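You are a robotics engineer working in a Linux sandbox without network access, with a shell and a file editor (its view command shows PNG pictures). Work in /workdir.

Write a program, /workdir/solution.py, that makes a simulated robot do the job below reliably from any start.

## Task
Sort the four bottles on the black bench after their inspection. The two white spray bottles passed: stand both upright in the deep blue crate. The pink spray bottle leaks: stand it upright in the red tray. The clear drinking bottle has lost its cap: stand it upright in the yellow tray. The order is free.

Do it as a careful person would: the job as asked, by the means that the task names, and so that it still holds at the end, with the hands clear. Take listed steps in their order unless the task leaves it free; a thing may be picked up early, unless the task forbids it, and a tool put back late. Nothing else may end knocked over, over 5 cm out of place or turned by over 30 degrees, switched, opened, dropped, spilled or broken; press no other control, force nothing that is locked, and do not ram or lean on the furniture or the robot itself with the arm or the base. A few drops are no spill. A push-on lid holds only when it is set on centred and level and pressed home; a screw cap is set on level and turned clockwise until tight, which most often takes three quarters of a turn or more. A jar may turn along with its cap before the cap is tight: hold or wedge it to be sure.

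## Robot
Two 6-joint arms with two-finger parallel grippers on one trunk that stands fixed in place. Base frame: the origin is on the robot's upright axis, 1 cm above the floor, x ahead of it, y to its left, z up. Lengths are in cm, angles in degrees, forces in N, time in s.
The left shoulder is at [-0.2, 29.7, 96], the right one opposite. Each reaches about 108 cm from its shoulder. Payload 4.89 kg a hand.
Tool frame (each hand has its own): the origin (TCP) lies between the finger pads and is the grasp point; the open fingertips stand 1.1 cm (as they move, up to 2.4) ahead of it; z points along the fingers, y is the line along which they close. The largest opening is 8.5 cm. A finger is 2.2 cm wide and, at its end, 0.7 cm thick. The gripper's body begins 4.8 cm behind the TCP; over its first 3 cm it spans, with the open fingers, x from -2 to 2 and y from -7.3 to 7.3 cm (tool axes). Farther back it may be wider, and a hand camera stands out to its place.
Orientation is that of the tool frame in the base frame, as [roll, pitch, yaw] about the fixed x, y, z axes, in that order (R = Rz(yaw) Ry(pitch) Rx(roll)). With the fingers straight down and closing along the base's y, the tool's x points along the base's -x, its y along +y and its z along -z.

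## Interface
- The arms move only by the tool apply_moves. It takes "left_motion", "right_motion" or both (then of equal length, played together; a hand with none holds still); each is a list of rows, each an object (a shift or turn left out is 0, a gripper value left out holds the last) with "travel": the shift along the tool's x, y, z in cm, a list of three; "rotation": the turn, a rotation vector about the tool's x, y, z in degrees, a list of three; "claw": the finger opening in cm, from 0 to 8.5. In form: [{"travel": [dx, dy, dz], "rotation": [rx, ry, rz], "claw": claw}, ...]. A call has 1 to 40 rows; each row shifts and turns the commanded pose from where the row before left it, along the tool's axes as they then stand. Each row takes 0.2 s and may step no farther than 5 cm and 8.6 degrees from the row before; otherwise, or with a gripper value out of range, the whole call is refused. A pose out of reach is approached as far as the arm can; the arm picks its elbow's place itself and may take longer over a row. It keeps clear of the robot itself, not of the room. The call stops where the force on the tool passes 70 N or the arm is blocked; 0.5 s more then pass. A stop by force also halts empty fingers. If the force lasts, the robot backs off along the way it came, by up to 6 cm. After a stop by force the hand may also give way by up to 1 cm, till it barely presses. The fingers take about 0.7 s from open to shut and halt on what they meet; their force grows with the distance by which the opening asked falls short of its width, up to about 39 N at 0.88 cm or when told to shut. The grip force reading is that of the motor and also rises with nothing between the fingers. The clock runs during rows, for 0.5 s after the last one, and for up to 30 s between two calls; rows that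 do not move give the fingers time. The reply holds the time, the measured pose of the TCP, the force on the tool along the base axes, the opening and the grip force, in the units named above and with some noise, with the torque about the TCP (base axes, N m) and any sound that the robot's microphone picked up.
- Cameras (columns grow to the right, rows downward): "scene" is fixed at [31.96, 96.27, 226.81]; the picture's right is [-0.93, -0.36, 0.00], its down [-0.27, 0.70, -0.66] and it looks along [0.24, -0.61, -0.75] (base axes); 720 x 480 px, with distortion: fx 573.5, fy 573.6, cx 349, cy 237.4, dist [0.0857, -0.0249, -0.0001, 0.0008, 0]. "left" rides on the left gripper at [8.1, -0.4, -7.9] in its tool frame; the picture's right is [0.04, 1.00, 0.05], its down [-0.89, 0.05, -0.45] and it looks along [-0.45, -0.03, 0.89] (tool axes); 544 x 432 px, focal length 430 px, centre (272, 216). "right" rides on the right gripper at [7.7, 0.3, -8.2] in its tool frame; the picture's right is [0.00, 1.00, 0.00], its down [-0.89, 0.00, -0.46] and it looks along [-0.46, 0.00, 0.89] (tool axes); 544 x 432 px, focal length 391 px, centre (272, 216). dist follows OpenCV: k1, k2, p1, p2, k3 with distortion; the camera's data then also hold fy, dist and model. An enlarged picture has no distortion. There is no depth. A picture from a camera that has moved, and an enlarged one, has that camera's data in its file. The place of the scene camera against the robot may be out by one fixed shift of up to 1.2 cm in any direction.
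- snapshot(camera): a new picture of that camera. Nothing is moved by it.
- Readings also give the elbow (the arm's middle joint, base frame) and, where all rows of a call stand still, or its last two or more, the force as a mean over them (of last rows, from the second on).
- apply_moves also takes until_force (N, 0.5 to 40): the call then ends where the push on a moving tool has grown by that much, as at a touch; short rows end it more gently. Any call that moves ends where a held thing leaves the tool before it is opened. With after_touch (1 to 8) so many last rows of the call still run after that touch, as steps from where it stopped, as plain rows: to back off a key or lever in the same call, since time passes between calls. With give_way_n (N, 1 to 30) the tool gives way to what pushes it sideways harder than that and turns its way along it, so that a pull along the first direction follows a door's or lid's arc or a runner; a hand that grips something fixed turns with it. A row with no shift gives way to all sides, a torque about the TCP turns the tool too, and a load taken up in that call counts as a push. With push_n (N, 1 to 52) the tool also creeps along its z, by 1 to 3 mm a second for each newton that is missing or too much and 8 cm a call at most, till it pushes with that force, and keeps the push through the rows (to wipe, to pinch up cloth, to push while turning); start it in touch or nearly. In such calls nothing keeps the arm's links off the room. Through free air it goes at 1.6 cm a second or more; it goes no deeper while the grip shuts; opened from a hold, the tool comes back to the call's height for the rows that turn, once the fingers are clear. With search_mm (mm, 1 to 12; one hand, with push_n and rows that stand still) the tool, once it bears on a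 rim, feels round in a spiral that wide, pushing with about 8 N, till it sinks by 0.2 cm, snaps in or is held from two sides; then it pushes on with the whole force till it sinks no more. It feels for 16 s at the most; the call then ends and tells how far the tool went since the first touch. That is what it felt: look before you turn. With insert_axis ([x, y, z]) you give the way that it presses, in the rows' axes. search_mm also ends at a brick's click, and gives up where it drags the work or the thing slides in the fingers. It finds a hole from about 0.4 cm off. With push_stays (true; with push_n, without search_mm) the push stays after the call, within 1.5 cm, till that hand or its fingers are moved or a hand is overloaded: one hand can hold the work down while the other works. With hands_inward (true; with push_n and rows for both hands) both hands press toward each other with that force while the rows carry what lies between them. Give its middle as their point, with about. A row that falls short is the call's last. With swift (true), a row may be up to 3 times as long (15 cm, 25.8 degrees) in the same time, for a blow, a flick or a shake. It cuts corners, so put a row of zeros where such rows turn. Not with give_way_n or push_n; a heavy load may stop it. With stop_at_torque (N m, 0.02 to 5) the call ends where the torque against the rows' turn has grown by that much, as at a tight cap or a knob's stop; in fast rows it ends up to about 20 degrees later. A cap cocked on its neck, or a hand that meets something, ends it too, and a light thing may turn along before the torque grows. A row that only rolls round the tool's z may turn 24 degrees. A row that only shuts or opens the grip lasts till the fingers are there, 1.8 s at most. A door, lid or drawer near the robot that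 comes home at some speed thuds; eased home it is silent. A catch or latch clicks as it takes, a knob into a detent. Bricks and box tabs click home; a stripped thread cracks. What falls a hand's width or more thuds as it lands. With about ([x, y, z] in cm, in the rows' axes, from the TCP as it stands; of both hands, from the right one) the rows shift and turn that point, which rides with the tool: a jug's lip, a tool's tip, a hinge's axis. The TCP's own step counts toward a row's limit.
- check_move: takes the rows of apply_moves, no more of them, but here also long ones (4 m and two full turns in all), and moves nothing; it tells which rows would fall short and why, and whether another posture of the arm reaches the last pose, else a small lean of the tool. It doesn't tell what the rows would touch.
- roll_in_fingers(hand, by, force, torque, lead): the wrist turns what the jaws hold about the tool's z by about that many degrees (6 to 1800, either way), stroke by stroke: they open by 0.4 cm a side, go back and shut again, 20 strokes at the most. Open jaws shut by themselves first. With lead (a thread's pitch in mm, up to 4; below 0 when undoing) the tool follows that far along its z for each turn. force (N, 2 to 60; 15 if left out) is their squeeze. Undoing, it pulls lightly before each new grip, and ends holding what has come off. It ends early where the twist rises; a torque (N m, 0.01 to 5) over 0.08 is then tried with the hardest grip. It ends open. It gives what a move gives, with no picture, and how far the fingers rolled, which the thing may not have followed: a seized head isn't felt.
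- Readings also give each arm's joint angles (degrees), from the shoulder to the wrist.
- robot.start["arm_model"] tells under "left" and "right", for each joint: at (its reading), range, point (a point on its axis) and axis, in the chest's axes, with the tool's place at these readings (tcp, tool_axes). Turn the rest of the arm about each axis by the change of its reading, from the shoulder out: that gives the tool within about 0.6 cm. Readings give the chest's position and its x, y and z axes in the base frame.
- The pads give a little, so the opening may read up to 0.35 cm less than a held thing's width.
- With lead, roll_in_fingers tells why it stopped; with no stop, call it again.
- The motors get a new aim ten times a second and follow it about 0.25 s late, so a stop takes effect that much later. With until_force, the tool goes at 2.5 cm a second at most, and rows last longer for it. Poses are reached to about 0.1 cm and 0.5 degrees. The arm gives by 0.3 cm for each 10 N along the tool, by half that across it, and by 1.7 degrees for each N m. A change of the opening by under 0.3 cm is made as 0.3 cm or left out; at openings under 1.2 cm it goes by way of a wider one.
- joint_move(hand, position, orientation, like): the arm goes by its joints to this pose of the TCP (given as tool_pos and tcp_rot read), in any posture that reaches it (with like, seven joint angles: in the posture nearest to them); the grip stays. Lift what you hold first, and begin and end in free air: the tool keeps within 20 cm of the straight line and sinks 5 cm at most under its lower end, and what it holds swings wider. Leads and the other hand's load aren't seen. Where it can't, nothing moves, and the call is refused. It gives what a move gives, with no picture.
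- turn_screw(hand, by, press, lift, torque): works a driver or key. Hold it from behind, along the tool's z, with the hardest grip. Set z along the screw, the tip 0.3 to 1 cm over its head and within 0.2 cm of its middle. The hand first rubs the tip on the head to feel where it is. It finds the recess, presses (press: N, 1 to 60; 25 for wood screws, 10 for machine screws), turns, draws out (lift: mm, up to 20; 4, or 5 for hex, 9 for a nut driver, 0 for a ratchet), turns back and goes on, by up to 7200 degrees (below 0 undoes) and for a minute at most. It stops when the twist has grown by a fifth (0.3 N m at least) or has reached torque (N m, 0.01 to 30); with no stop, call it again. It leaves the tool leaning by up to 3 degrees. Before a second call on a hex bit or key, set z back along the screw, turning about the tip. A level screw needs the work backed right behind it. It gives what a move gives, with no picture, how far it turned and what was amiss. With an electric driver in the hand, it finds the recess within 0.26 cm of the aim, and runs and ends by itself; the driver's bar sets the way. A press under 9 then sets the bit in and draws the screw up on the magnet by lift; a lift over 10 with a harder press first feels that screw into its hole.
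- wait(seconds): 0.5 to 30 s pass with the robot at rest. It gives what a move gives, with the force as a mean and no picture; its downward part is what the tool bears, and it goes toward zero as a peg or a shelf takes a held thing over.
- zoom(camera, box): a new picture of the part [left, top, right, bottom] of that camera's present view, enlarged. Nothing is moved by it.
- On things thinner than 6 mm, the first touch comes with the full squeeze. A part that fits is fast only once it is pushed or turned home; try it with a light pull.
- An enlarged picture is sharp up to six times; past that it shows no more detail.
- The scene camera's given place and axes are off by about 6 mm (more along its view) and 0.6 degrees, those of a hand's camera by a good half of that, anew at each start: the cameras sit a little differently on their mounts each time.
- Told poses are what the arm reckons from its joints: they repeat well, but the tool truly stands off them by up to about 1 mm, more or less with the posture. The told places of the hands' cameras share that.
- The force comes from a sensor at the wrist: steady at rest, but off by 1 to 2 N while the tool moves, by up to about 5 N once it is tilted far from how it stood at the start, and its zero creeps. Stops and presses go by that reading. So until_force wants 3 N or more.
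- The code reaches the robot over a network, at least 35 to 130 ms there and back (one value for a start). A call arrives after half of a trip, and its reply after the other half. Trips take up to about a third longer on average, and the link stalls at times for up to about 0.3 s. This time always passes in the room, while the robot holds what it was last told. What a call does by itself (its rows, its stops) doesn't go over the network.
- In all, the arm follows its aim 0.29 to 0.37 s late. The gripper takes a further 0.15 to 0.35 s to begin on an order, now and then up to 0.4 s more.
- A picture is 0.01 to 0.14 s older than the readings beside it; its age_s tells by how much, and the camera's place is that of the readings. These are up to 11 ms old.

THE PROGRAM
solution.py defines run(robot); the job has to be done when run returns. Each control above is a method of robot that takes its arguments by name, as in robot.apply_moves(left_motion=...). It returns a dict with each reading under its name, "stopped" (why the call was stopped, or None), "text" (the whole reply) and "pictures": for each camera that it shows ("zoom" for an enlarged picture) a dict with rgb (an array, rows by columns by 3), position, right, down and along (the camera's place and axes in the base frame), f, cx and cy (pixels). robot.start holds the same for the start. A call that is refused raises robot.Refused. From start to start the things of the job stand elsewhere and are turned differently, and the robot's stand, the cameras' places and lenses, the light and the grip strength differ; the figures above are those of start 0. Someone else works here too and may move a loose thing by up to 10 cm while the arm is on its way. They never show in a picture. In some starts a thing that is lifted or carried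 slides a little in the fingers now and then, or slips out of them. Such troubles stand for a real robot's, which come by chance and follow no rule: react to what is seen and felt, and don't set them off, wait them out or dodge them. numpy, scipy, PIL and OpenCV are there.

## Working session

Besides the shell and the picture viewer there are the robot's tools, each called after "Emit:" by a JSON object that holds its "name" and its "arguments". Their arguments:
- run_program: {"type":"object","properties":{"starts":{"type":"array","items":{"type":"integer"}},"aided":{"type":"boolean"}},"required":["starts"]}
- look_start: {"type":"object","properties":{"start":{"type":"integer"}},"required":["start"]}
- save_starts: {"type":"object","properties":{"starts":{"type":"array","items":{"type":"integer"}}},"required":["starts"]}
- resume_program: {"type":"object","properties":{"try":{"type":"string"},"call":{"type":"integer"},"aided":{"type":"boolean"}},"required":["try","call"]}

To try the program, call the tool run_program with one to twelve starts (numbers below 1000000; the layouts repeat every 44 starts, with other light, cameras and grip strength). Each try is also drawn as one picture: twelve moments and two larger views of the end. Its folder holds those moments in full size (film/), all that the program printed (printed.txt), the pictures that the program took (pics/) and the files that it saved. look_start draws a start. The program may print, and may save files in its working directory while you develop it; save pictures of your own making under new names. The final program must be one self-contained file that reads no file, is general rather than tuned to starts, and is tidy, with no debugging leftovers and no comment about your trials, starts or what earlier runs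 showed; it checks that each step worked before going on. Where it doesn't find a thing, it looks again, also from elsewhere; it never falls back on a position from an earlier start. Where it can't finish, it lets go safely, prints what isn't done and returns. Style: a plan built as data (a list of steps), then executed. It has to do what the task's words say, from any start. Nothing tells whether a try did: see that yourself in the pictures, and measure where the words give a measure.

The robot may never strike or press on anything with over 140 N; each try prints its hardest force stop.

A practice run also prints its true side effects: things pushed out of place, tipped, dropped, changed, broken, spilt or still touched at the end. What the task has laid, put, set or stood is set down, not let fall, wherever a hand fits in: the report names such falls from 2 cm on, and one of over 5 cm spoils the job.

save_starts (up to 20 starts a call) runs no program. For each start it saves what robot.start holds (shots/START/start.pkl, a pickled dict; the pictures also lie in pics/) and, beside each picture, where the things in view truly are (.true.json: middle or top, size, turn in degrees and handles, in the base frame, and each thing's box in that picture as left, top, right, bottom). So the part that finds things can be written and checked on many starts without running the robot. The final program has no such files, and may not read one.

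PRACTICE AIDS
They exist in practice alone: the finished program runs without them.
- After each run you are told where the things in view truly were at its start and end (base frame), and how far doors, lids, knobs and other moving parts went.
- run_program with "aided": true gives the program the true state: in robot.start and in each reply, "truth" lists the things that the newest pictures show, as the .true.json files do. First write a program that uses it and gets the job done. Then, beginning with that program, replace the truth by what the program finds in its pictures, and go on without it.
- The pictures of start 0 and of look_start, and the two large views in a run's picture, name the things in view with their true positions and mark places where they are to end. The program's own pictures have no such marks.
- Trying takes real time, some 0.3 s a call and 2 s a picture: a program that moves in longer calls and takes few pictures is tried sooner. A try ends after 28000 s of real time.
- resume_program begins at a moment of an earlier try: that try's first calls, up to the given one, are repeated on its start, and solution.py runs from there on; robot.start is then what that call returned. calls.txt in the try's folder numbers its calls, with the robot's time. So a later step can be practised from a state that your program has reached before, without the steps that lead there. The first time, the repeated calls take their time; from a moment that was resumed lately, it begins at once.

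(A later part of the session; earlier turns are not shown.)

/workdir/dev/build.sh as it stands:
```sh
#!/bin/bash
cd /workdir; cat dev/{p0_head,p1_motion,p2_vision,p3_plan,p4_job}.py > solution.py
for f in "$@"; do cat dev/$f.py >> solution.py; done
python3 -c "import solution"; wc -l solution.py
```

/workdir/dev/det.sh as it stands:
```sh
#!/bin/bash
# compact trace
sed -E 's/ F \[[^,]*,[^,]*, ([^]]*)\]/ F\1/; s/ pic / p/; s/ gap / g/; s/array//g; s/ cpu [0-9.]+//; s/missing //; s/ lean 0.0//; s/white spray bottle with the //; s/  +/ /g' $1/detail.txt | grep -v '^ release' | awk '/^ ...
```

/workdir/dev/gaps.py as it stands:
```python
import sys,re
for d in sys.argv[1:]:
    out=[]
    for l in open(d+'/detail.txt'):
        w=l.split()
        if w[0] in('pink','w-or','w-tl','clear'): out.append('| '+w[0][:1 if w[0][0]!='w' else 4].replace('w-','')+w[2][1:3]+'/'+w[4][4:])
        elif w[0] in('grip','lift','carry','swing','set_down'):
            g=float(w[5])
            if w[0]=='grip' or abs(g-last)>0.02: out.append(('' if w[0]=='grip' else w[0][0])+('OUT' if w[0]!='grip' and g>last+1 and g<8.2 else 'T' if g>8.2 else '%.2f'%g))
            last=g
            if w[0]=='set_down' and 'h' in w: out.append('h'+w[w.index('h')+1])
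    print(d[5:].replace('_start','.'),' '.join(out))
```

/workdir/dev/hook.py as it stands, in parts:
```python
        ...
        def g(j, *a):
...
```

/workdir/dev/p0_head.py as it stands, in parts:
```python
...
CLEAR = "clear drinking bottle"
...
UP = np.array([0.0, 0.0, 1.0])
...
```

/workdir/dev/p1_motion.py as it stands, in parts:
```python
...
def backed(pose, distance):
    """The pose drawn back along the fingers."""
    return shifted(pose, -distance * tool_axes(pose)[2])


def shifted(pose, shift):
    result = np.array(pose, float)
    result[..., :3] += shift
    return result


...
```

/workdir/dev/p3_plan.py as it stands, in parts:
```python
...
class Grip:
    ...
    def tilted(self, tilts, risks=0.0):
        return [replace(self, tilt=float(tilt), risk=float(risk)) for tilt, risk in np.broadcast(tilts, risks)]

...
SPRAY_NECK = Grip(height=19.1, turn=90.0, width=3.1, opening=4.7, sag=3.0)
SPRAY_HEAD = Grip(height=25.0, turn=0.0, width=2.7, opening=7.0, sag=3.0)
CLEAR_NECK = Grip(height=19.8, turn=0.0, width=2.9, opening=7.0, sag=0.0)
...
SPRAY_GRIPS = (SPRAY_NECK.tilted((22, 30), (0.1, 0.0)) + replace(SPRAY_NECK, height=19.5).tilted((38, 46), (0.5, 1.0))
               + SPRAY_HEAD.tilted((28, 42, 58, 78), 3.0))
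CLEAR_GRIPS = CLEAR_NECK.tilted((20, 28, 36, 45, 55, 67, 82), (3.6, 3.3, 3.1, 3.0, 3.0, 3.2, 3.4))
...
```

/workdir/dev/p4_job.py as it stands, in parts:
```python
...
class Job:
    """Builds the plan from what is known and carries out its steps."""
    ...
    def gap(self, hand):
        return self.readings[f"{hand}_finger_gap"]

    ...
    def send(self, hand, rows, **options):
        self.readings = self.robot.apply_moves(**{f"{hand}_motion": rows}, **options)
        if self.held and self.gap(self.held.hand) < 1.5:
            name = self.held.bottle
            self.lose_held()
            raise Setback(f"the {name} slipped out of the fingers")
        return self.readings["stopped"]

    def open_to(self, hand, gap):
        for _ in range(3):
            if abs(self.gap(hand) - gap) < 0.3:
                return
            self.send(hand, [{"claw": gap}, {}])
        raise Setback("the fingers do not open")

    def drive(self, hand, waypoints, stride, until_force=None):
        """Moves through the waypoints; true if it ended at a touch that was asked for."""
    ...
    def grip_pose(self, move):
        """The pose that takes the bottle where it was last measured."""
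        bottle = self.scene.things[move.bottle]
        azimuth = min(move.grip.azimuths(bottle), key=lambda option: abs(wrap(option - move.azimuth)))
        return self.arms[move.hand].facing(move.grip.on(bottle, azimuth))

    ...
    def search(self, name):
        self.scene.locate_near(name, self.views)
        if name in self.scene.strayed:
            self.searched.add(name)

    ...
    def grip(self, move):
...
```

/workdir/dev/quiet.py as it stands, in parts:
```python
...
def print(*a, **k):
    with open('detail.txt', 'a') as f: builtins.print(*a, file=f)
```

Emit:
{"name": "run_program", "arguments": {"starts": [20,22,23,68,26,27,29,30,31,32,65,72]}}

```text
start 20: the program ran to its end; ended at 253 s after 122 calls; force stops 0; side effects: none; picture: runs/020_start20/film.png
truly, at the start (base frame, cm): spray bottle middle [54.6, -26.9, 110.7], turned -178.0 degrees; parts tray middle [82.2, -32.7, 100.0], turned 158.0 degrees; spray bottle middle [64.4, -1.1, 110.7], turned -64.0 degrees; grey tote middle [74.1, 36.4, 106.0], turned 3.0 degrees; spray bottle middle [46.9, -9.4, 110.7], turned -89.0 degrees; water bottle middle [92.6, 12.9, 107.9], turned 71.0 degrees; parts tray middle [47.0, 7.3, 100.0], turned -170.0 degrees; third spray bottle trigger middle [46.8, -5.7, 119.8], turned to -0.0 degrees (shut 0.0, open 20.0); spray bottle trigger middle [58.2, -26.8, 119.8], turned to -0.0 degrees (shut 0.0, open 20.0); second spray bottle trigger middle [62.8, 2.2, 119.8], turned to -0.0 degrees (shut 0.0, open 20.0)
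truly, at the end (base frame, cm): spray bottle middle [82.3, -32.9, 111.1], turned 149.0 degrees; parts tray middle [82.2, -32.7, 100.0], turned 158.0 degrees; spray bottle middle [67.6, 28.7, 111.1], turned -167.0 degrees; grey tote middle [74.1, 36.4, 106.0], turned 3.0 degrees; spray bottle middle [81.5, 36.8, 111.1], turned -105.0 degrees; water bottle middle [45.1, 7.0, 108.3], turned 56.0 degrees; parts tray middle [47.0, 7.3, 100.0], turned -170.0 degrees
truly, parts that move: third spray bottle trigger turns from 0 (shut) to 20 (open) degrees: -0 at the start, -0 to -0 on the way, -0 at the end; spray bottle trigger turns from 0 (shut) to 20 (open) degrees: -0 at the start, -0 to -0 on the way, -0 at the end; second spray bottle trigger turns from 0 (shut) to 20 (open) degrees: -0 at the start, -0 to -0 on the way, -0 at the end
All four bottles stand where they belong.

start 22: the program ran to its end; ended at 577 s after 307 calls; force stops 0; side effects: spray cleaner tipped; water tipped; picture: runs/020_start22/film.png
truly, at the start (base frame, cm): spray bottle middle [45.8, 1.2, 111.9], turned -173.0 degrees; parts tray middle [93.2, -20.6, 101.1], turned -13.0 degrees; spray bottle middle [72.2, -3.4, 111.9], turned 124.0 degrees; grey tote middle [81.6, 43.7, 106.8], turned 176.0 degrees; spray bottle middle [49.8, -11.2, 111.9], turned -123.0 degrees; water bottle middle [97.6, 2.4, 109.0], turned 16.0 degrees; parts tray middle [51.4, 15.5, 101.1], turned 3.0 degrees; third spray bottle trigger middle [51.8, -8.1, 120.9], turned to -0.0 degrees (shut 0.0, open 20.0); spray bottle trigger middle [49.4, 1.6, 120.9], turned to -0.0 degrees (shut 0.0, open 20.0); second spray bottle trigger middle [74.3, -6.5, 120.9], turned to -0.0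 degrees (shut 0.0, open 20.0)
truly, at the end (base frame, cm): spray bottle middle [92.6, -21.8, 112.3], turned 153.0 degrees; parts tray middle [93.2, -20.6, 101.1], turned -13.0 degrees; spray bottle middle [98.7, 10.3, 101.1], turned 90.0 degrees; grey tote middle [81.6, 43.7, 106.8], turned 176.0 degrees; spray bottle middle [88.5, 43.8, 112.3], turned -111.0 degrees; parts tray middle [51.4, 15.5, 101.1], turned 3.0 degrees
truly, parts that move: third spray bottle trigger turns from 0 (shut) to 20 (open) degrees: -0 at the start, -0 to -0 on the way, -0 at the end; spray bottle trigger turns from 0 (shut) to 20 (open) degrees: -0 at the start, -0 to -0 on the way, -0 at the end; second spray bottle trigger turns from 0 (shut) to 20 (open) degrees: -0 at the start, -0 to -0 on the way, -0 at the end
Setback in step 'carry': the white spray bottle with the orange collar slipped out of the fingers
Setback in step 'approach': the clear drinking bottle did not stay in place
Not done: the white spray bottle with the orange collar does not stand in the blue crate.
Not done: the clear drinking bottle does not stand in the yellow tray.

start 23: the program ran to its end; ended at 343 s after 154 calls; force stops 0; side effects: none; picture: runs/020_start23/film.png
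truly, at the start (base frame, cm): spray bottle middle [61.6, -33.2, 110.9], turned 122.0 degrees; parts tray middle [98.9, -50.5, 100.2], turned 67.0 degrees; spray bottle middle [77.7, -31.1, 110.9], turned -107.0 degrees; grey tote middle [82.9, 35.1, 106.6], turned 2.0 degrees; spray bottle middle [81.4, -13.4, 110.9], turned -10.0 degrees; water bottle middle [95.8, -20.8, 108.1], turned -110.0 degrees; parts tray middle [68.0, 7.9, 100.2], turned 10.0 degrees
truly, at the end (base frame, cm): spray bottle middle [98.7, -50.8, 111.3], turned 77.0 degrees; parts tray middle [98.9, -50.5, 100.2], turned 67.0 degrees; spray bottle middle [90.0, 35.8, 111.4], turned -120.0 degrees; grey tote middle [82.9, 35.1, 106.6], turned 2.0 degrees; spray bottle middle [75.7, 27.6, 111.4], turned -153.0 degrees; water bottle middle [65.6, 7.5, 108.5], turned -79.0 degrees; parts tray middle [68.0, 7.9, 100.2], turned 10.0 degrees
truly, parts that move: third spray bottle trigger turns from 0 (shut) to 20 (open) degrees: -0 at the start, -0 to -0 on the way, -0 at the end; second spray bottle trigger turns from 0 (shut) to 20 (open) degrees: -0 at the start, -0 to -0 on the way, -0 at the end; spray bottle trigger turns from 0 (shut) to 20 (open) degrees: -0 at the start, -0 to -0 on the way, -0 at the end
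All four bottles stand where they belong.

start 68: the program ran to its end; ended at 357 s after 169 calls; force stops 0; side effects: spray tipped; spray was dropped, not set down; spray bottle was let fall 27 cm into its place; picture: runs/020_start68/film.png
truly, at the start (base frame, cm): spray bottle middle [69.0, -29.4, 111.7], turned 171.0 degrees; parts tray middle [93.7, -43.8, 101.0], turned -80.0 degrees; spray bottle middle [69.0, -41.3, 111.7], turned -130.0 degrees; grey tote middle [81.2, 10.4, 107.8], turned -2.0 degrees; spray bottle middle [59.6, -60.0, 111.7], turned 6.0 degrees; water bottle middle [99.1, -19.6, 108.9], turned 134.0 degrees; parts tray middle [49.2, -9.7, 101.0], turned -87.0 degrees; third spray bottle trigger middle [56.0, -60.4, 120.7], turned to -0.0 degrees (shut 0.0, open 20.0); spray bottle trigger middle [72.7, -29.9, 120.7], turned to -0.0 degrees (shut 0.0, open 20.0)
truly, at the end (base frame, cm): spray bottle middle [93.9, -44.0, 112.1], turned 150.0 degrees; parts tray middle [93.6, -43.8, 101.0], turned -80.0 degrees; spray bottle middle [73.8, 3.3, 112.1], turned -159.0 degrees; grey tote middle [81.7, 10.4, 107.8], turned -2.0 degrees; spray bottle middle [85.8, 9.2, 101.4], turned -133.0 degrees; water bottle middle [49.4, -11.8, 109.3], turned 148.0 degrees; parts tray middle [49.2, -9.7, 101.0], turned -87.0 degrees
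truly, parts that move: third spray bottle trigger turns from 0 (shut) to 20 (open) degrees: -0 at the start, -0 to -0 on the way, -0 at the end; spray bottle trigger turns from 0 (shut) to 20 (open) degrees: -0 at the start, -0 to -0 on the way, -0 at the end; second spray bottle trigger turns from 0 (shut) to 20 (open) degrees: -0 at the start, -0 to -0 on the way, -0 at the end
Setback in step 'carry': the white spray bottle with the teal collar slipped out of the fingers
Setback in step 'inspect': the white spray bottle with the orange collar did not stay in place
Not done: the white spray bottle with the teal collar does not stand in the blue crate.

start 26: the program ran to its end; ended at 269 s after 123 calls; force stops 0; side effects: none; picture: runs/020_start26/film.png
truly, at the start (base frame, cm): spray bottle middle [47.2, -19.6, 112.1], turned 155.0 degrees; parts tray middle [71.6, 18.4, 101.4], turned 105.0 degrees; spray bottle middle [45.0, -8.8, 112.1], turned 145.0 degrees; grey tote middle [81.1, 55.8, 108.0], turned -90.0 degrees; spray bottle middle [61.3, 0.1, 112.1], turned -92.0 degrees; water bottle middle [95.2, -5.4, 109.3], turned 16.0 degrees; parts tray middle [88.2, -35.7, 101.4], turned -2.0 degrees; second spray bottle trigger middle [48.0, -10.9, 121.2], turned to -0.0 degrees (shut 0.0, open 20.0); spray bottle trigger middle [50.5, -21.2, 121.2], turned to -0.0 degrees (shut 0.0, open 20.0); third spray bottle trigger middle [61.4, 3.8, 121.2], turned to -0.0 degrees (shut 0.0, open 20.0); tool holder middle [53.1, -30.5, 106.3], turned -105.0 degrees
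truly, at the end (base frame, cm): spray bottle middle [69.9, 17.5, 112.5], turned 108.0 degrees; parts tray middle [71.6, 18.4, 101.4], turned 105.0 degrees; spray bottle middle [87.3, 49.1, 112.6], turned -94.0 degrees; grey tote middle [81.1, 55.8, 108.0], turned -90.0 degrees; spray bottle middle [80.8, 62.9, 112.6], turned -25.0 degrees; water bottle middle [90.1, -35.2, 109.7], turned -11.0 degrees; parts tray middle [88.2, -35.7, 101.4], turned -2.0 degrees; tool holder middle [44.1, -50.3, 106.7], turned -121.0 degrees; tool holder middle [49.5, -59.4, 106.9], turned -50.0 degrees
truly, parts that move: second spray bottle trigger turns from 0 (shut) to 20 (open) degrees: -0 at the start, -0 to -0 on the way, -0 at the end; spray bottle trigger turns from 0 (shut) to 20 (open) degrees: -0 at the start, -0 to -0 on the way, -0 at the end; third spray bottle trigger turns from 0 (shut) to 20 (open) degrees: -0 at the start, -0 to -0 on the way, -0 at the end
All four bottles stand where they belong.

start 27: the program ran to its end; ended at 264 s after 124 calls; force stops 0; side effects: none; picture: runs/020_start27/film.png
truly, at the start (base frame, cm): spray bottle middle [48.4, -38.9, 110.9], turned 48.0 degrees; parts tray middle [88.0, -32.5, 100.2], turned 112.0 degrees; spray bottle middle [51.7, -19.1, 110.9], turned -160.0 degrees; grey tote middle [85.5, 31.9, 106.2], turned -7.0 degrees; spray bottle middle [76.2, 8.8, 110.9], turned -120.0 degrees; water bottle middle [73.9, -3.5, 108.1], turned 63.0 degrees; parts tray middle [51.2, 8.8, 100.2], turned -164.0 degrees; second spray bottle trigger middle [55.2, -17.9, 119.9], turned to -0.0 degrees (shut 0.0, open 20.0); spray bottle trigger middle [46.0, -41.6, 119.9], turned to -0.0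 degrees (shut 0.0, open 20.0)
truly, at the end (base frame, cm): spray bottle middle [88.1, -32.7, 111.3], turned 104.0 degrees; parts tray middle [88.0, -32.5, 100.2], turned 112.0 degrees; spray bottle middle [92.8, 31.4, 111.3], turned -105.0 degrees; grey tote middle [85.5, 31.9, 106.2], turned -7.0 degrees; spray bottle middle [78.0, 32.7, 111.3], turned -44.0 degrees; water bottle middle [52.8, 9.6, 108.5], turned 67.0 degrees; parts tray middle [51.2, 8.8, 100.2], turned -164.0 degrees
truly, parts that move: second spray bottle trigger turns from 0 (shut) to 20 (open) degrees: -0 at the start, -0 to -0 on the way, -0 at the end; spray bottle trigger turns from 0 (shut) to 20 (open) degrees: -0 at the start, -0 to -0 on the way, -0 at the end; third spray bottle trigger turns from 0 (shut) to 20 (open) degrees: -0 at the start, -0 to -0 on the way, -0 at the end
All four bottles stand where they belong.

start 29: the program ran to its end; ended at 282 s after 129 calls; force stops 0; side effects: none; picture: runs/020_start29/film.png
truly, at the start (base frame, cm): spray bottle middle [55.8, -21.9, 111.5], turned 1.0 degrees; parts tray middle [85.7, -58.6, 100.7], turned 130.0 degrees; spray bottle middle [60.3, -10.2, 111.5], turned -17.0 degrees; grey tote middle [75.3, 43.9, 107.4], turned 2.0 degrees; spray bottle middle [52.8, -38.9, 111.5], turned -15.0 degrees; water bottle middle [102.5, -12.1, 108.6], turned 125.0 degrees; parts tray middle [88.4, 7.0, 100.7], turned -3.0 degrees; spray bottle trigger middle [52.2, -22.0, 120.5], turned to -0.0 degrees (shut 0.0, open 20.0); second spray bottle trigger middle [56.8, -9.1, 120.5], turned to -0.0 degrees (shut 0.0, open 20.0); third spray bottle trigger middle [49.2, -37.9, 120.5], turned to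 -0.0 degrees (shut 0.0, open 20.0)
truly, at the end (base frame, cm): spray bottle middle [85.6, -58.9, 111.9], turned 121.0 degrees; parts tray middle [85.7, -58.6, 100.7], turned 130.0 degrees; spray bottle middle [81.6, 44.0, 111.9], turned 75.0 degrees; grey tote middle [75.3, 43.9, 107.4], turned 2.0 degrees; spray bottle middle [68.3, 39.1, 111.9], turned 36.0 degrees; water bottle middle [90.3, 7.1, 109.0], turned 137.0 degrees; parts tray middle [88.4, 7.0, 100.7], turned -3.0 degrees; third spray bottle trigger middle [65.3, 36.9, 120.9], turned to -0.0 degrees (shut 0.0, open 20.0)
truly, parts that move: spray bottle trigger turns from 0 (shut) to 20 (open) degrees: -0 at the start, -0 to -0 on the way, -0 at the end; second spray bottle trigger turns from 0 (shut) to 20 (open) degrees: -0 at the start, -0 to -0 on the way, -0 at the end; third spray bottle trigger turns from 0 (shut) to 20 (open) degrees: -0 at the start, -0 to -0 on the way, -0 at the end
All four bottles stand where they belong.

start 30: the program ran to its end; ended at 319 s after 142 calls; force stops 0; side effects: none; picture: runs/020_start30/film.png
truly, at the start (base frame, cm): spray bottle middle [64.4, -9.0, 110.7], turned -14.0 degrees; parts tray middle [65.2, -23.8, 100.0], turned -9.0 degrees; spray bottle middle [57.3, -41.5, 110.7], turned 174.0 degrees; grey tote middle [88.7, 26.0, 106.1], turned 72.0 degrees; spray bottle middle [48.1, -30.0, 110.7], turned 89.0 degrees; water bottle middle [96.6, -21.4, 107.9], turned 148.0 degrees; parts tray middle [48.4, 19.3, 100.0], turned -114.0 degrees; third spray bottle trigger middle [48.0, -33.7, 119.7], turned to -0.0 degrees (shut 0.0, open 20.0); second spray bottle trigger middle [60.9, -41.8, 119.7],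 turned to -0.0 degrees (shut 0.0, open 20.0); tool holder middle [42.8, -46.5, 104.9], turned -150.0 degrees
truly, at the end (base frame, cm): spray bottle middle [64.8, -23.5, 111.1], turned 1.0 degrees; parts tray middle [65.2, -23.8, 100.0], turned -9.0 degrees; spray bottle middle [78.4, 21.0, 111.1], turned 69.0 degrees; grey tote middle [88.7, 26.0, 106.1], turned 72.0 degrees; spray bottle middle [91.1, 33.4, 111.1], turned -165.0 degrees; water bottle middle [49.2, 21.2, 108.3], turned 164.0 degrees; parts tray middle [48.4, 19.3, 100.0], turned -114.0 degrees
truly, parts that move: third spray bottle trigger turns from 0 (shut) to 20 (open) degrees: -0 at the start, -0 to -0 on the way, -0 at the end; second spray bottle trigger turns from 0 (shut) to 20 (open) degrees: -0 at the start, -0 to -0 on the way, -0 at the end; spray bottle trigger turns from 0 (shut) to 20 (open) degrees: -0 at the start, -0 to -0 on the way, -0 at the end
All four bottles stand where they belong.

start 31: the program ran to its end; ended at 314 s after 145 calls; force stops 0; side effects: none; picture: runs/020_start31/film.png
truly, at the start (base frame, cm): spray bottle middle [64.1, -30.4, 111.3], turned 169.0 degrees; parts tray middle [75.4, -54.2, 100.5], turned -125.0 degrees; spray bottle middle [49.5, -46.1, 111.3], turned -77.0 degrees; grey tote middle [86.3, 22.5, 107.4], turned 5.0 degrees; spray bottle middle [46.8, -32.3, 111.3], turned -160.0 degrees; water bottle middle [75.2, -9.6, 108.4], turned -50.0 degrees; parts tray middle [51.5, -5.7, 100.5], turned -24.0 degrees; third spray bottle trigger middle [50.3, -31.1, 120.3], turned to -0.0 degrees (shut 0.0, open 20.0); second spray bottle trigger middle [48.7, -42.5, 120.3], turned to -0.0 degrees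 (shut 0.0, open 20.0); spray bottle trigger middle [67.7, -31.1, 120.3], turned to -0.0 degrees (shut 0.0, open 20.0)
truly, at the end (base frame, cm): spray bottle middle [71.6, -55.4, 111.7], turned 93.0 degrees; parts tray middle [75.4, -54.2, 100.5], turned -125.0 degrees; spray bottle middle [85.4, 30.0, 111.7], turned 0.0 degrees; grey tote middle [86.3, 22.5, 107.4], turned 5.0 degrees; spray bottle middle [79.3, 15.1, 111.7], turned -149.0 degrees; water bottle middle [49.5, -4.8, 108.8], turned -49.0 degrees; parts tray middle [51.5, -5.7, 100.5], turned -24.0 degrees; tool holder middle [42.1, -62.6, 105.4], turned -106.0 degrees; spray bottle trigger middle [71.8, -59.1, 120.7], turned to -0.0 degrees (shut 0.0, open 20.0)
truly, parts that move: third spray bottle trigger turns from 0 (shut) to 20 (open) degrees: -0 at the start, -0 to -0 on the way, -0 at the end; second spray bottle trigger turns from 0 (shut) to 20 (open) degrees: -0 at the start, -0 to -0 on the way, -0 at the end; spray bottle trigger turns from 0 (shut) to 20 (open) degrees: -0 at the start, -0 to -0 on the way, -0 at the end
Setback in step 'grip': the fingers did not close on the white spray bottle with the orange collar as they should
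All four bottles stand where they belong.

start 32: the program ran to its end; ended at 334 s after 157 calls; force stops 0; side effects: none; picture: runs/020_start32/film.png
truly, at the start (base frame, cm): spray bottle middle [73.3, -17.3, 112.0], turned 0.0 degrees; parts tray middle [94.1, -39.1, 101.3], turned -35.0 degrees; spray bottle middle [70.5, -35.6, 112.0], turned -55.0 degrees; grey tote middle [82.6, 31.7, 107.2], turned -6.0 degrees; spray bottle middle [51.4, -17.5, 112.0], turned -102.0 degrees; water bottle middle [91.6, -12.2, 109.2], turned -24.0 degrees; parts tray middle [63.1, 7.9, 101.3], turned -9.0 degrees; third spray bottle trigger middle [52.1, -13.9, 121.1], turned to -0.0 degrees (shut 0.0, open 20.0); spray bottle trigger middle [69.6, -17.3, 121.1], turned to -0.0 degrees (shut 0.0, open 20.0); second spray bottle trigger middle [68.4, -32.6, 121.1], turned to -0.0 degrees (shut 0.0, open 20.0)
truly, at the end (base frame, cm): spray bottle middle [93.2, -40.8, 112.4], turned 136.0 degrees; parts tray middle [94.1, -39.1, 101.3], turned -35.0 degrees; spray bottle middle [74.1, 26.4, 112.4], turned -168.0 degrees; grey tote middle [82.6, 31.7, 107.2], turned -6.0 degrees; spray bottle middle [89.3, 30.1, 112.4], turned -91.0 degrees; water bottle middle [60.9, 8.6, 109.6], turned 8.0 degrees; parts tray middle [63.1, 7.9, 101.3], turned -9.0 degrees; tool holder middle [46.4, -55.7, 106.4], turned -144.0 degrees
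truly, parts that move: third spray bottle trigger turns from 0 (shut) to 20 (open) degrees: -0 at the start, -0 to -0 on the way, -0 at the end; spray bottle trigger turns from 0 (shut) to 20 (open) degrees: -0 at the start, -0 to -0 on the way, -0 at the end; second spray bottle trigger turns from 0 (shut) to 20 (open) degrees: -0 at the start, -0 to -0 on the way, -0 at the end
All four bottles stand where they belong.

start 65: the program ran to its end; ended at 377 s after 180 calls; force stops 0; side effects: none; picture: runs/020_start65/film.png
truly, at the start (base frame, cm): spray bottle middle [60.3, -16.2, 111.0], turned -166.0 degrees; parts tray middle [54.9, 2.0, 100.2], turned -6.0 degrees; spray bottle middle [62.2, -45.6, 111.0], turned 101.0 degrees; grey tote middle [53.1, 37.1, 106.2], turned 83.0 degrees; spray bottle middle [73.1, 1.3, 111.0], turned 13.0 degrees; water bottle middle [75.0, -25.1, 108.1], turned -25.0 degrees; parts tray middle [85.1, -61.3, 100.2], turned -52.0 degrees; spray bottle trigger middle [63.9, -15.4, 120.0], turned to -0.0 degrees (shut 0.0, open 20.0); second spray bottle trigger middle [62.9, -49.2, 120.0], turned to -0.0 degrees (shut 0.0, open 20.0); tool holder middle [48.9, -52.9, 105.1], turned -67.0 degrees; third spray bottle trigger middle [69.6, 0.5, 120.0], turned to -0.0 degrees (shut 0.0, open 20.0); tool holder middle [49.5, -62.6, 105.3], turned -139.0 degrees
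truly, at the end (base frame, cm): spray bottle middle [54.2, 1.2, 111.4], turned 168.0 degrees; parts tray middle [54.9, 2.0, 100.2], turned -6.0 degrees; spray bottle middle [59.5, 42.8, 111.4], turned 56.0 degrees; grey tote middle [53.1, 37.1, 106.2], turned 83.0 degrees; spray bottle middle [52.2, 30.4, 111.4], turned 17.0 degrees; water bottle middle [83.9, -59.8, 108.5], turned -45.0 degrees; parts tray middle [85.4, -61.7, 100.2], turned -53.0 degrees; second spray bottle trigger middle [57.5, 39.8, 120.4], turned to -0.0 degrees (shut 0.0, open 20.0); third spray bottle trigger middle [48.7, 29.3, 120.4], turned to -0.0 degrees (shut 0.0, open 20.0)
truly, parts that move: spray bottle trigger turns from 0 (shut) to 20 (open) degrees: -0 at the start, -0 to -0 on the way, -0 at the end; second spray bottle trigger turns from 0 (shut) to 20 (open) degrees: -0 at the start, -0 to -0 on the way, -0 at the end; third spray bottle trigger turns from 0 (shut) to 20 (open) degrees: -0 at the start, -0 to -0 on the way, -0 at the end
Setback in step 'carry': the white spray bottle with the orange collar slipped out of the fingers
All four bottles stand where they belong.

start 72: the program ran to its end; ended at 287 s after 139 calls; force stops 0; side effects: none; picture: runs/020_start72/film.png
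truly, at the start (base frame, cm): spray bottle middle [89.3, -19.4, 111.8], turned 19.0 degrees; parts tray middle [89.8, -37.9, 101.1], turned -9.0 degrees; spray bottle middle [66.0, -1.4, 111.8], turned 31.0 degrees; grey tote middle [80.8, 41.5, 107.3], turned 93.0 degrees; spray bottle middle [69.7, -11.9, 111.8], turned 139.0 degrees; water bottle middle [87.7, 8.0, 109.0], turned 129.0 degrees; parts tray middle [50.4, 35.2, 101.1], turned 7.0 degrees; second spray bottle trigger middle [62.9, -3.3, 120.9], turned to -0.0 degrees (shut 0.0, open 20.0); third spray bottle trigger middle [72.5, -14.3, 120.9], turned to -0.0 degrees (shut 0.0, open 20.0)
truly, at the end (base frame, cm): spray bottle middle [89.6, -37.7, 112.2], turned 0.0 degrees; parts tray middle [89.8, -37.9, 101.1], turned -9.0 degrees; spray bottle middle [80.6, 35.6, 112.2], turned 30.0 degrees; grey tote middle [80.8, 41.5, 107.3], turned 93.0 degrees; spray bottle middle [85.8, 47.7, 112.2], turned 76.0 degrees; water bottle middle [52.3, 35.2, 109.4], turned 118.0 degrees; parts tray middle [50.4, 35.2, 101.1], turned 7.0 degrees
truly, parts that move: second spray bottle trigger turns from 0 (shut) to 20 (open) degrees: -0 at the start, -0 to -0 on the way, -0 at the end; third spray bottle trigger turns from 0 (shut) to 20 (open) degrees: -0 at the start, -0 to -0 on the way, -0 at the end; spray bottle trigger turns from 0 (shut) to 20 (open) degrees: -0 at the start, -0 to -0 on the way, -0 at the end
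All four bottles stand where they belong.
```

```bash
cd /workdir; for s in 22 68 31 65; do echo == $s; dev/det.sh runs/020_start$s | grep -v '^plan' | cut -c1-230; done; python3 dev/gaps.py runs/020_start* | cut -c1-220
```

```text
== 22

survey () 67.2 [] []
w-or left h19.5 turn90 tilt46 az 34>0 [88. 43. 99.] cost 3.2|approach 97 p25|grip g3.24 F-0.2 h 0.0 |lift g3.24 F-8.4 h 7.5 |carry g4.72 F-0.8 h 11.8 
search ('orange collar',) 124.2 [] [('w-or', ([ 85. , 10.7, 101.2]), 91, 0)]
pink left h19.1 turn90 tilt30 az -82>-75 [ 70. -20. 98.] cost 1.5|approach 135 p31
search ('clear drinking bottle',) 153.0 ['clear'] [('w-or', ([ 85. , 10.7, 101.2]), 91, 0)]
survey () 212.7 ['clear'] [('w-or', ([ 85.2, 10.7, 101.1]), 91, 0)]
survey () 287.6 ['clear'] [('w-or', ([ 85.2, 10.6, 101.1]), 91, 0)]
survey () 355.3 ['clear'] [('w-or', ([ 85.1, 10.7, 101.1]), 91, 0)]
survey () 431.1 ['clear'] [('w-or', ([ 85.2, 10.6, 101.1]), 91, 0)]
pink left h19.5 turn90 tilt38 az -82>-75 [ 70. -10. 98.] cost 1.8|approach 458 p122|grip g3.24 F-1.7 h -0.1 |lift g3.24 F-9.9 h 7.4 |carry g3.24 F-10.0 h 7.5 |set_down g3.24 F-7.3 h 0.5 |confirm 479 p125
pink right h19.1 turn90 tilt30 az 105>60 [ 93. -21. 99.] cost 2.3|approach 493 p128|grip g3.13 F-0.4 h 0.1 |lift g3.1 F-11.1 h 7.5 |carry g3.02 F-10.4 h 13.0 |set_down g3.02 F-8.7 h 0.9 |confirm 518 p131
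w-tl left h19.5 turn90 tilt38 az -32>-15 [88. 43. 99.] cost 2.2|approach 529 p134|grip g3.24 F-1.3 h -0.1 |lift g3.2 F-9.6 h 7.5 |carry g3.2 F-9.1 h 24.3 |set_down g3.2 F-6.3 h 0.5 |confirm 562 p137
== 68

survey () 69.5 [] []
pink right h25.0 turn0 tilt42 az -8>-30 [ 94. -44. 99.] cost 6.2|approach 96 p25|grip g2.39 F0.4 h -0.1 |lift g2.39 F-9.1 h 7.3 |carry g2.39 F-8.0 h 13.0 |set_down g2.39 F-5.9 h 0.9 |confirm 121 p28
w-or right h19.1 turn90 tilt30 az -39>-15 [ 65. -30. 98.] cost 1.3|approach 129 p31|grip g3.09 F-0.1 h -0.0 |lift g3.09 F-8.1 h 7.4 |carry g3.09 F-8.8 h 7.5 |set_down g3.09 F-7.1 h -0.0 |confirm 149 p34
w-or left h19.5 turn90 tilt38 az -15>-60 [75. 5. 99.] cost 4.0|approach 162 p37|grip g3.23 F2.7 h -0.2 |lift g3.23 F-5.2 h 7.3 |carry g3.23 F-6.9 h 26.6 |set_down g3.23 F-4.8 h 1.6 |confirm 194 p40
clear right h19.8 turn0 tilt45 az 15>30 [ 49. -12. 99.] cost 4.8|approach 208 p43|grip g2.75 F0.1 h 0.1 |lift g2.75 F-5.5 h 4.6 |carry g2.75 F-5.6 h 10.0 |set_down g2.75 F-2.6 h 0.5 |confirm 232 p46
w-tl right h19.5 turn90 tilt38 az -83>30 [ 70. -20. 98.] cost 2.2|approach 242 p49|grip g3.23 F0.6 h 0.0 |lift g3.23 F-7.6 h 7.5 |carry g3.23 F-7.6 h 7.6 |set_down g3.23 F-5.2 h 0.7 |confirm 268 p52
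w-tl left h25.0 turn0 tilt42 az -59>0 [75. 16. 99.] cost 4.9|approach 281 p55|grip g2.39 F1.2 h -0.1 |lift g2.39 F-6.6 h 7.4 |carry g6.99 F2.9 h 26.4 
search ('teal collar',) 318.0 [] [('w-tl', ([ 75.8, 18.2, 101.7]), 91, -43)]
search ('orange collar',) 351.9 [] [('w-tl', ([ 75.8, 18.2, 101.7]), 91, -43), ('w-or', ([73.5, 3.2, 98.8]), 0, -120)]
== 31

survey () 67.0 [] []
w-tl left h19.1 turn90 tilt30 az -69>-60 [79. 14. 98.] cost 3.2|approach 91 p25|grip g3.13 F-1.2 h -0.0 |lift g3.13 F-10.9 h 7.4 |carry g3.02 F-9.4 h 26.1 |set_down g3.02 F-8.2 h 0.7 |confirm 124 p28
pink right h19.1 turn90 tilt30 az 78>15 [ 74. -56. 98.] cost 3.5|approach 138 p31|grip g3.24 F3.6 h 0.0 |lift g3.46 F-7.6 h 7.5 |carry g3.46 F-5.0 h 13.1 |set_down g3.31 F-3.3 h 3.1 |confirm 165 p34
w-or left h25.0 turn0 tilt28 az -77>0 [85. 30. 98.] cost 5.0|approach 178 p37|grip g6.98 F-2.5 h 4.6 
search ('orange collar',) 202.4 [] [('w-or', ([ 49.5, -46.4, 97.5]), 0, 65)]
w-or left h25.0 turn0 tilt28 az -77>0 [85. 30. 98.] cost 5.5|approach 216 p44|grip g2.41 F3.2 h 0.3 |lift g2.41 F-10.6 h 7.4 |carry g2.41 F-9.8 h 26.1 |set_down g2.41 F-7.8 h 1.8 |confirm 253 p47
clear right h19.8 turn0 tilt45 az 45>45 [50. -5. 98.] cost 4.7|approach 265 p50|grip g2.88 F4.4 h 0.3 |lift g2.74 F-4.3 h 4.7 |carry g2.74 F-3.1 h 9.9 |set_down g2.74 F-0.9 h 0.9 |confirm 286 p53
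== 65

survey () 69.7 [] []
pink right h19.5 turn90 tilt38 az 103>75 [55. 2. 98.] cost 2.7|approach 94 p25|grip g3.25 F-0.5 h 0.1 |lift g3.25 F-8.7 h 7.6 |carry g3.19 F-9.0 h 13.0 |set_down g3.19 F-5.9 h 1.1 |confirm 116 p28
w-tl left h19.5 turn90 tilt38 az -77>-75 [52. 31. 98.] cost 2.8|approach 129 p31|grip g3.25 F1.8 h 0.1 |lift g3.25 F-6.4 h 7.5 |carry g3.25 F-5.8 h 24.7 |set_down g3.25 F-5.3 h 0.5 |confirm 161 p34
clear right h19.8 turn0 tilt55 az 15>0 [ 84. -60. 98.] cost 4.8|approach 173 p37|grip g2.96 F1.0 h 0.0 |lift g2.68 F-4.9 h 4.5 |carry g2.64 F-4.4 h 10.0 |set_down g2.64 F-2.1 h 1.3 |confirm 197 p40
w-or right h19.5 turn90 tilt46 az 11>-30 [ 60. -35. 98.] cost 3.1|approach 205 p43|grip g3.25 F1.1 h 0.0 |lift g3.25 F-8.2 h 7.4 |carry g3.25 F-6.5 h 7.6 |set_down g3.25 F-4.3 h 0.0 |confirm 226 p46
w-or left h19.5 turn90 tilt38 az -30>0 [60. 43. 98.] cost 2.5|approach 237 p49|grip g3.25 F1.5 h -0.1 |lift g3.25 F-6.5 h 7.4 |carry g4.71 F1.7 h 8.4 
search ('orange collar',) 267.6 [] [('w-or', ([ 63.8, -31. , 100.5]), 91, -52)]
w-or right h19.1 turn90 tilt10 az -51>-21 [ 64. -31. 98.] cost 5.0|approach 276 p56|grip g3.04 F0.0 h -16.4 |swing g3.04 F-5.5 h 0.7 |set_down g3.04 F-1.1 h 0.1 |confirm 304 p58
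w-or left h19.1 turn90 tilt30 az -16>-30 [60. 43. 98.] cost 3.0|approach 319 p61|grip g3.08 F1.5 h -0.1 |lift g3.08 F-6.6 h 7.3 |carry g3.04 F-5.8 h 24.9 |set_down g3.04 F-2.0 h 0.5 |confirm 357 p64
020.20 | p19/38 3.26 h0.5 | tl19/46 3.26 h0.3 | or19/38 3.26 h0.4 | c19/55 2.92 h0.5
020.22 | or19/46 3.24 cOUT | p19/30 | p19/38 3.24 h0.5 | p19/30 3.13 l3.10 c3.02 h0.9 | tl19/38 3.24 l3.20 h0.5
020.23 | p19/38 3.23 h0.4 | or19/30 3.08 h-0.0 | or19/38 3.23 h0.5 | tl19/30 3.08 h0.0 | tl19/30 3.08 h0.5 | c19/45 2.79 l2.73 h0.6
020.26 | tl19/38 3.24 h0.7 | or19/38 3.21 h1.2 | p19/30 3.12 l3.03 c3.00 h1.5 | c19/45 2.91 l2.67 h1.0
020.27 | or19/38 3.25 h0.3 | p19/38 3.25 h0.5 | tl19/46 3.25 h0.4 | c19/45 2.72 h0.8
020.29 | or19/38 3.24 h1.0 | p19/38 3.24 h0.3 | tl19/30 3.08 c3.04 h1.3 | c19/28 2.68 s2.59 h1.2
020.30 | p19/38 3.25 h0.7 | tl25/28 2.40 h1.1 | or19/30 3.08 s3.04 h0.3 | or19/46 3.25 h0.8 | c19/45 2.84 h0.6
020.31 | tl19/30 3.13 c3.02 h0.7 | p19/30 3.24 l3.46 s3.31 h3.1 | or25/28 6.98 | or25/28 2.41 h1.8 | c19/45 2.88 l2.74 h0.9
020.32 | tl19/38 3.25 l3.37 c3.32 h3.5 | p19/30 3.13 l3.08 c3.04 h0.4 | p19/30 3.08 l3.04 h1.0 | or19/38 3.25 h0.0 | or19/30 3.13 l3.08 c3.04 h1.0 | c19/45 2.75 l2.72 h0.7
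020.65 | p19/38 3.25 c3.19 h1.1 | tl19/38 3.25 h0.5 | c19/55 2.96 l2.68 c2.64 h1.3 | or19/46 3.25 h0.0 | or19/38 3.25 cOUT | or19/10 3.04 h0.1 | or19/30 3.08 c3.04 h0.5
020.68 | p25/42 2.39 h0.9 | or19/30 3.09 h-0.0 | or19/38 3.23 h1.6 | c19/45 2.75 h0.5 | tl19/38 3.23 h0.7 | tl25/42 2.39 cOUT
020.72 | or19/30 3.08 h0.6 | tl19/30 3.16 l3.08 h0.3 | tl19/38 3.21 h0.5 | c19/55 3.13 l2.67 h1.3 | p25/42 2.48 c2.43 h0.6
```

```bash
cd /workdir; cat dev/gaps.py; ls runs | cut -c1-3 | uniq -c | tr '\n' ' '; python3 dev/gaps.py $(ls -d runs/0{0,1,2}*_start* | while read d; do [ -f $d/detail.txt ] && echo $d; done) 2>/dev/null > /tmp/g.txt; python3 - <<'E'
import re,collections
S=collections.defaultdict(lambda:[0,[],[]])
for l in open('/tmp/g.txt'):
    p=l.strip().split(' | ')
    for x in p[1:]:
        m=re.match(r'([a-z]+)(\d+)/(-?\d+) (\d\.\d+)',x)
        if not m or float(m[4])>6.5: continue
        k=('c' if m[1]=='c' else 's')+m[2]+'/'+m[3]
        S[k][0]+=1
        h=re.search(r' h(-?\d+\.\d)',x)
        if 'OUT' in x: S[k][1].append(p[0]+':'+re.search(r'(\w)OUT',x)[1])
        elif h and float(h[1])>2.2: S[k][2].append(p[0]+':'+h[1])
for k in sorted(S): print(k,S[k][0],'OUT',S[k][1],'sag',S[k][2])
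E
```

```text
import sys,re
for d in sys.argv[1:]:
    out=[]
    for l in open(d+'/detail.txt'):
        w=l.split()
        if w[0] in('pink','w-or','w-tl','clear'): out.append('| '+w[0][:1 if w[0][0]!='w' else 4].replace('w-','')+w[2][1:3]+'/'+w[4][4:])
        elif w[0] in('grip','lift','carry','swing','set_down'):
            g=float(w[5])
            if w[0]=='grip' or abs(g-last)>0.02: out.append(('' if w[0]=='grip' else w[0][0])+('OUT' if w[0]!='grip' and g>last+1 and g<8.2 else 'T' if g>8.2 else '%.2f'%g))
            last=g
            if w[0]=='set_down' and 'h' in w: out.append('h'+w[w.index('h')+1])
    print(d[5:].replace('_start','.'),' '.join(out))
      1 003       1 004       4 005      12 006       1 007       1 008       4 009       2 010      10 011       4 012       5 013       1 014       1 015       1 016       5 017       5 018      12 019      12 020 
```

```bash
cd /workdir; cat > dev/stats.sh <<'X'
#!/bin/bash
cd /workdir; for d in "$@"; do [ -f $d/detail.txt ] && python3 dev/gaps.py $d 2>/dev/null; done > /tmp/g.txt; python3 - <<'E'
import re,collections
S=collections.defaultdict(lambda:[0,[],[]])
for l in open('/tmp/g.txt'):
    p=l.strip().split(' | ')
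    for x in p[1:]:
        m=re.match(r'([a-z]+)(\d+)/(-?\d+) (\d\.\d+)',x)
        if not m or float(m[4])>6.5: continue
        k=('c' if m[1]=='c' else 's')+m[2]+'/'+m[3]
        S[k][0]+=1
        h=re.search(r' h(-?\d+\.\d)',x)
        if 'OUT' in x: S[k][1].append(p[0]+':'+re.search(r'(\w)OUT',x)[1])
        elif h and float(h[1])>2.2: S[k][2].append(p[0]+':'+h[1])
for k in sorted(S): print(k,S[k][0],'OUT',S[k][1],'sag',S[k][2])
E
X
chmod +x dev/stats.sh; dev/stats.sh runs/0*_start*; wc -l /tmp/g.txt; grep OUT /tmp/g.txt | cut -c1-200
```

```text
c19/20 3 OUT [] sag []
c19/28 4 OUT ['012.5:l'] sag []
c19/36 10 OUT ['011.25:l', '011.9:c'] sag []
c19/45 31 OUT ['011.13:c', '012.1:c'] sag []
c19/50 1 OUT [] sag []
c19/55 19 OUT ['011.21:c', '012.10:c'] sag ['012.1:10.1']
s19/-10 2 OUT [] sag []
s19/-25 3 OUT [] sag []
s19/10 4 OUT [] sag []
s19/138 1 OUT [] sag []
s19/160 1 OUT [] sag []
s19/22 4 OUT [] sag []
s19/30 54 OUT [] sag ['020.31:3.1']
s19/38 78 OUT ['020.65:c'] sag ['019.57:3.3', '020.32:3.5']
s19/42 2 OUT ['012.1:s'] sag []
s19/46 49 OUT ['012.1:c', '012.1:c', '020.22:c'] sag ['019.44:2.6']
s25/28 7 OUT [] sag []
s25/42 10 OUT ['019.55:l', '020.68:c'] sag []
s25/58 5 OUT [] sag []
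s25/78 5 OUT [] sag []
69 /tmp/g.txt
011.13 | or19/38 3.23 l3.44 | p19/46 3.23 | tl25/58 2.40 | c19/45 2.72 l2.69 cOUT | c19/28 2.69 c2.64
011.21 | p19/38 3.23 | tl19/38 3.23 | or19/46 3.23 l3.32 | c19/55 3.00 l2.69 cOUT | c19/45 2.96 l2.69 s2.60
011.25 | p19/38 3.23 | or19/46 3.23 | c19/36 2.70 lOUT | c19/36 2.70
011.9 | or19/46 3.25 | p19/46 3.25 | tl19/38 3.25 | c19/36 2.80 l2.63 cOUT
012.1 | or19/38 | p19/38 3.25 cT | p19/46 3.25 h0.7 | or19/38 | tl19/46 3.25 h0.1 | tl19/38 3.19 h0.5 | or19/46 3.25 cOUT | or19/-25 | or19/-10 3.04 h-16.3 | or19/10 3.04 h0.4 | or19/46 3.25 cOUT | or
012.10 | p19/46 3.24 cT | p19/-25 3.04 h-16.2 | p19/10 3.04 h0.5 | p19/38 3.24 h0.6 | tl19/38 3.20 c3.08 h1.0 | or19/46 3.24 h0.5 | c19/36 2.72 cT | c19/55 3.16 l2.68 cOUT | c19/45 2.80 l2.72 h0.9
012.5 | tl19/46 3.24 h0.0 | tl19/38 3.20 s3.13 h0.6 | or19/46 3.24 h0.8 | p19/38 3.24 h0.5 | c19/28 2.65 lOUT | c19/20 2.60 cT | c19/55 3.13 l2.71 c2.69 h1.1
019.55 | p19/30 3.08 c3.04 h0.7 | tl25/42 2.40 lOUT | tl25/58 2.40 h0.5 | tl19/38 3.23 h1.1 | or19/30 3.08 c3.04 h0.2 | or19/46 3.23 h0.7 | c19/45 2.84 l2.73 h0.7
020.22 | or19/46 3.24 cOUT | p19/30 | p19/38 3.24 h0.5 | p19/30 3.13 l3.10 c3.02 h0.9 | tl19/38 3.24 l3.20 h0.5
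020.65 | p19/38 3.25 c3.19 h1.1 | tl19/38 3.25 h0.5 | c19/55 2.96 l2.68 c2.64 h1.3 | or19/46 3.25 h0.0 | or19/38 3.25 cOUT | or19/10 3.04 h0.1 | or19/30 3.08 c3.04 h0.5
020.68 | p25/42 2.39 h0.9 | or19/30 3.09 h-0.0 | or19/38 3.23 h1.6 | c19/45 2.75 h0.5 | tl19/38 3.23 h0.7 | tl25/42 2.39 cOUT
```

```bash
cd /workdir; cat dev/t_plan.py; cat dev/vlib.py; cat dev/ed.py; sed -n '/^w-or/,+3p' runs/020_start31/detail.txt
```

```text
exec(open('/workdir/dev/vlib.py').read())
def show(j,names):
    t0=time.time(); P=j.planner(); M=P.sorting(names); out=[]
    for k,m in enumerate(M):
        Q=P.after(M[:k]); x=''
        if m.bottle==CLEAR:
            w=Q.carrying_space(m.hand,CLEAR,m.grip).path(Q.hover(m.hand,m.grip,Q.things[CLEAR].foot,m.azimuth),Q.hover(m.hand,m.grip,m.spot,m.end_azimuth))
            w=np.array(w); x=' h'+str([(int(d),round(float(z),1)) for d,z in zip(np.r_[0,np.cumsum(norm(np.diff(w[:,:2],axis=0)))],w[:,2]-P.bench.height-19.8-0.5)])
        out.append('%s/%s/%d:%.1f%s'%(SHORT[m.bottle],m.hand[0],m.grip.height,m.cost,x))
    print('%.0fs'%(time.time()-t0),len(bottles_of(M)),' '.join(out))
for d in sys.argv[1:]:
    L=pickle.load(open(d+'/log.pkl','rb')); e=[e for e in L['log'] if len(e['belief'])==7][0]
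    print(d[5:],end=' '); show(jobat(L,e),list(GOALS))
    if d.endswith('011_start25'): show(jobat(L,L['log'][-1]),[WHITE_TEAL])
import sys,time; sys.path.insert(0,'/workdir/dev')
from util import *
_src=''.join(open('/workdir/dev/%s.py'%_f).read() for _f in ('p0_head','p1_motion','p2_vision','p3_plan','p4_job','truth'))
_src=_src.replace("    return min(0.5 + 0.5 * np.mean(body)","    likeness.last=[(round(float(np.mean(k)),2),len(k)) for k in (body,trim,edges)]\n    return min(0.5 + 0.5 * np.mean(body)")
exec(_src)
np.set_printoptions(precision=2,suppress=True,linewidth=200)
SHORT={PINK:'pink',WHITE_ORANGE:'w-or',WHITE_TEAL:'w-tl',CLEAR:'clear',CRATE:'crate',RED_TRAY:'red',YELLOW_TRAY:'yel'}
class Fake:
    Refused=KeyboardInterrupt
    def __init__(s,L): s.start=L['start']
    def snapshot(s,camera): return {'pictures':{camera:s.e['pic']}}
def jobat(L,e):
    j=Job(Fake(L)); j.robot.e=e; j.readings=e['r']; j.scene.corrections={k:v.copy() for k,v in e['corr'].items()}
    j.scene.bench=Bench(**e['bench']); j.scene.things={n:Thing(**t) for n,t in e['belief'].items()}
    if e['held']:
        g=e['held'][2]; j.held=Move(e['held'][0],e['held'][1],Grip(**g) if 'sag' in g else min(grips_for(e['held'][0]),key=lambda k:abs(k.height-g['height'])+abs(k.tilt-g['tilt'])+abs(k.turn-g['turn'])),0,None,0,0)
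    return j
def mkview(L,e,corr=None):
    j=jobat(L,e)
    if corr: j.scene.corrections=corr
    v=j.look(e['cam']); v.rgb=e['pic']['rgb']
    if 'dist' in e['pic']: v.rgb=cv2.undistort(v.rgb,np.vstack([np.column_stack([np.diag(v.focal), v.centre]), UP]),e['pic']['dist'])
    return v
PAL=np.array([(60,0,60),(30,30,30),(128,128,128),(255,255,255),(0,140,0),(255,150,200),(255,0,0),(255,128,0),(255,255,0),(0,200,200),(0,0,255),(150,100,50)],np.uint8)[:,::-1]
def draw(v,things,reach=1.0,s=1,lab=False,only=None,text=''):
    im=cv2.resize(np.ascontiguousarray(PAL[v.labels] if lab else v.rgb[:,:,::-1]),None,fx=s,fy=s,interpolation=cv2.INTER_NEAREST if lab else cv2.INTER_CUBIC)
    for n,t in things.items():
        if not in_sight(t,v) or only not in(None,n): continue
        P,N,d,w=find_edges(t,v,blocks_without(things,n),reach)[:4]
        for p,q,ww in zip(v.project(P),v.project(P+N*d[:,None]),w):
            cv2.circle(im,tuple(((p+.5)*s).astype(int).tolist()),1,(255,0,255) if ww>0.3 else (0,0,255),-1)
            if ww>0.3: cv2.line(im,tuple(((p+.5)*s).astype(int).tolist()),tuple(((q+.5)*s).astype(int).tolist()),(255,255,0),1)
    cv2.putText(im,text,(5,18),0,.55,(255,255,0),2)
    return im
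def edit(f, *pairs):
    s = open('/workdir/dev/' + f).read()
    for a, b in zip(pairs[::2], pairs[1::2]):
        if isinstance(a, tuple):
            assert s.count(a[0]) == 1, (s.count(a[0]), a[0])
            i = s.index(a[0]); k = s.index(a[1], i) if a[1] else len(s)
            s = s[:i] + b + s[k:]
        else:
            assert s.count(a) == 1, (s.count(a), a)
            s = s.replace(a, b)
    open('/workdir/dev/' + f, 'w').write(s)
w-or left h25.0 turn0 tilt28 az -77>0 [85. 30. 98.] cost 5.0 lean 0.0
   approach 178.4 pic 37 gap 6.98 F [-1.4, -1.2, -2.1] h 2.3 
   grip 184.3 pic 37 gap 6.98 F [-2.5, -1.1, -2.5] h 4.6 
plan () 184.3 cpu 0.0 missing ['w-or'] []
w-or left h25.0 turn0 tilt28 az -77>0 [85. 30. 98.] cost 5.5 lean 0.0
   approach 216.7 pic 44 gap 6.98 F [-2.0, -0.7, -2.1] h 2.3 
   grip 221.9 pic 44 gap 2.41 F [-2.2, 2.0, 3.2] h 0.3 
   lift 224.8 pic 44 gap 2.41 F [-1.4, -0.5, -10.6] h 7.4 
```

```bash
cd /workdir; cat > dev/profile.py <<'E'


# ---- practice-only: measure the bottles' necks with the fingers
_grip = Job.grip
SPRAY_GRIPS[:] = SPRAY_NECK.tilted((16, 23, 30), (0, 2, 4)) + SPRAY_HEAD.tilted((42, 58), 9.0)
CLEAR_GRIPS[:] = CLEAR_NECK.tilted((12, 20, 28, 45), (0, 2, 4, 9))
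_seen = set()
def _profile(j, m):
    if (m.bottle == CLEAR, m.grip.height) not in _seen:
        _seen.add((m.bottle == CLEAR, m.grip.height))
        p = j.grip_pose(m); j.drive(m.hand, [backed(p, 4.5), p], 1.5); out = []
        for h in np.arange(17.6, 22.3 if m.bottle == CLEAR else 21.0, 0.3) if m.grip.height < 22 else np.arange(22.6, 26.5, 0.4):
            j.drive(m.hand, [shifted(p, UP * (h - m.grip.height))], 1.0); j.send(m.hand, [{"claw": 0.0}, {}, {}])
            out.append('%.1f:%.2f' % (h, j.gap(m.hand))); j.open_to(m.hand, m.grip.opening)
        print(m.bottle, m.grip.tilt, *out); j.drive(m.hand, [p, backed(p, 5)], 1.5)
    _grip(j, m)
Job.grip = _profile
E
mv dev/profile.py dev/neck.py; dev/build.sh neck hook
```

```text
1748 solution.py
```

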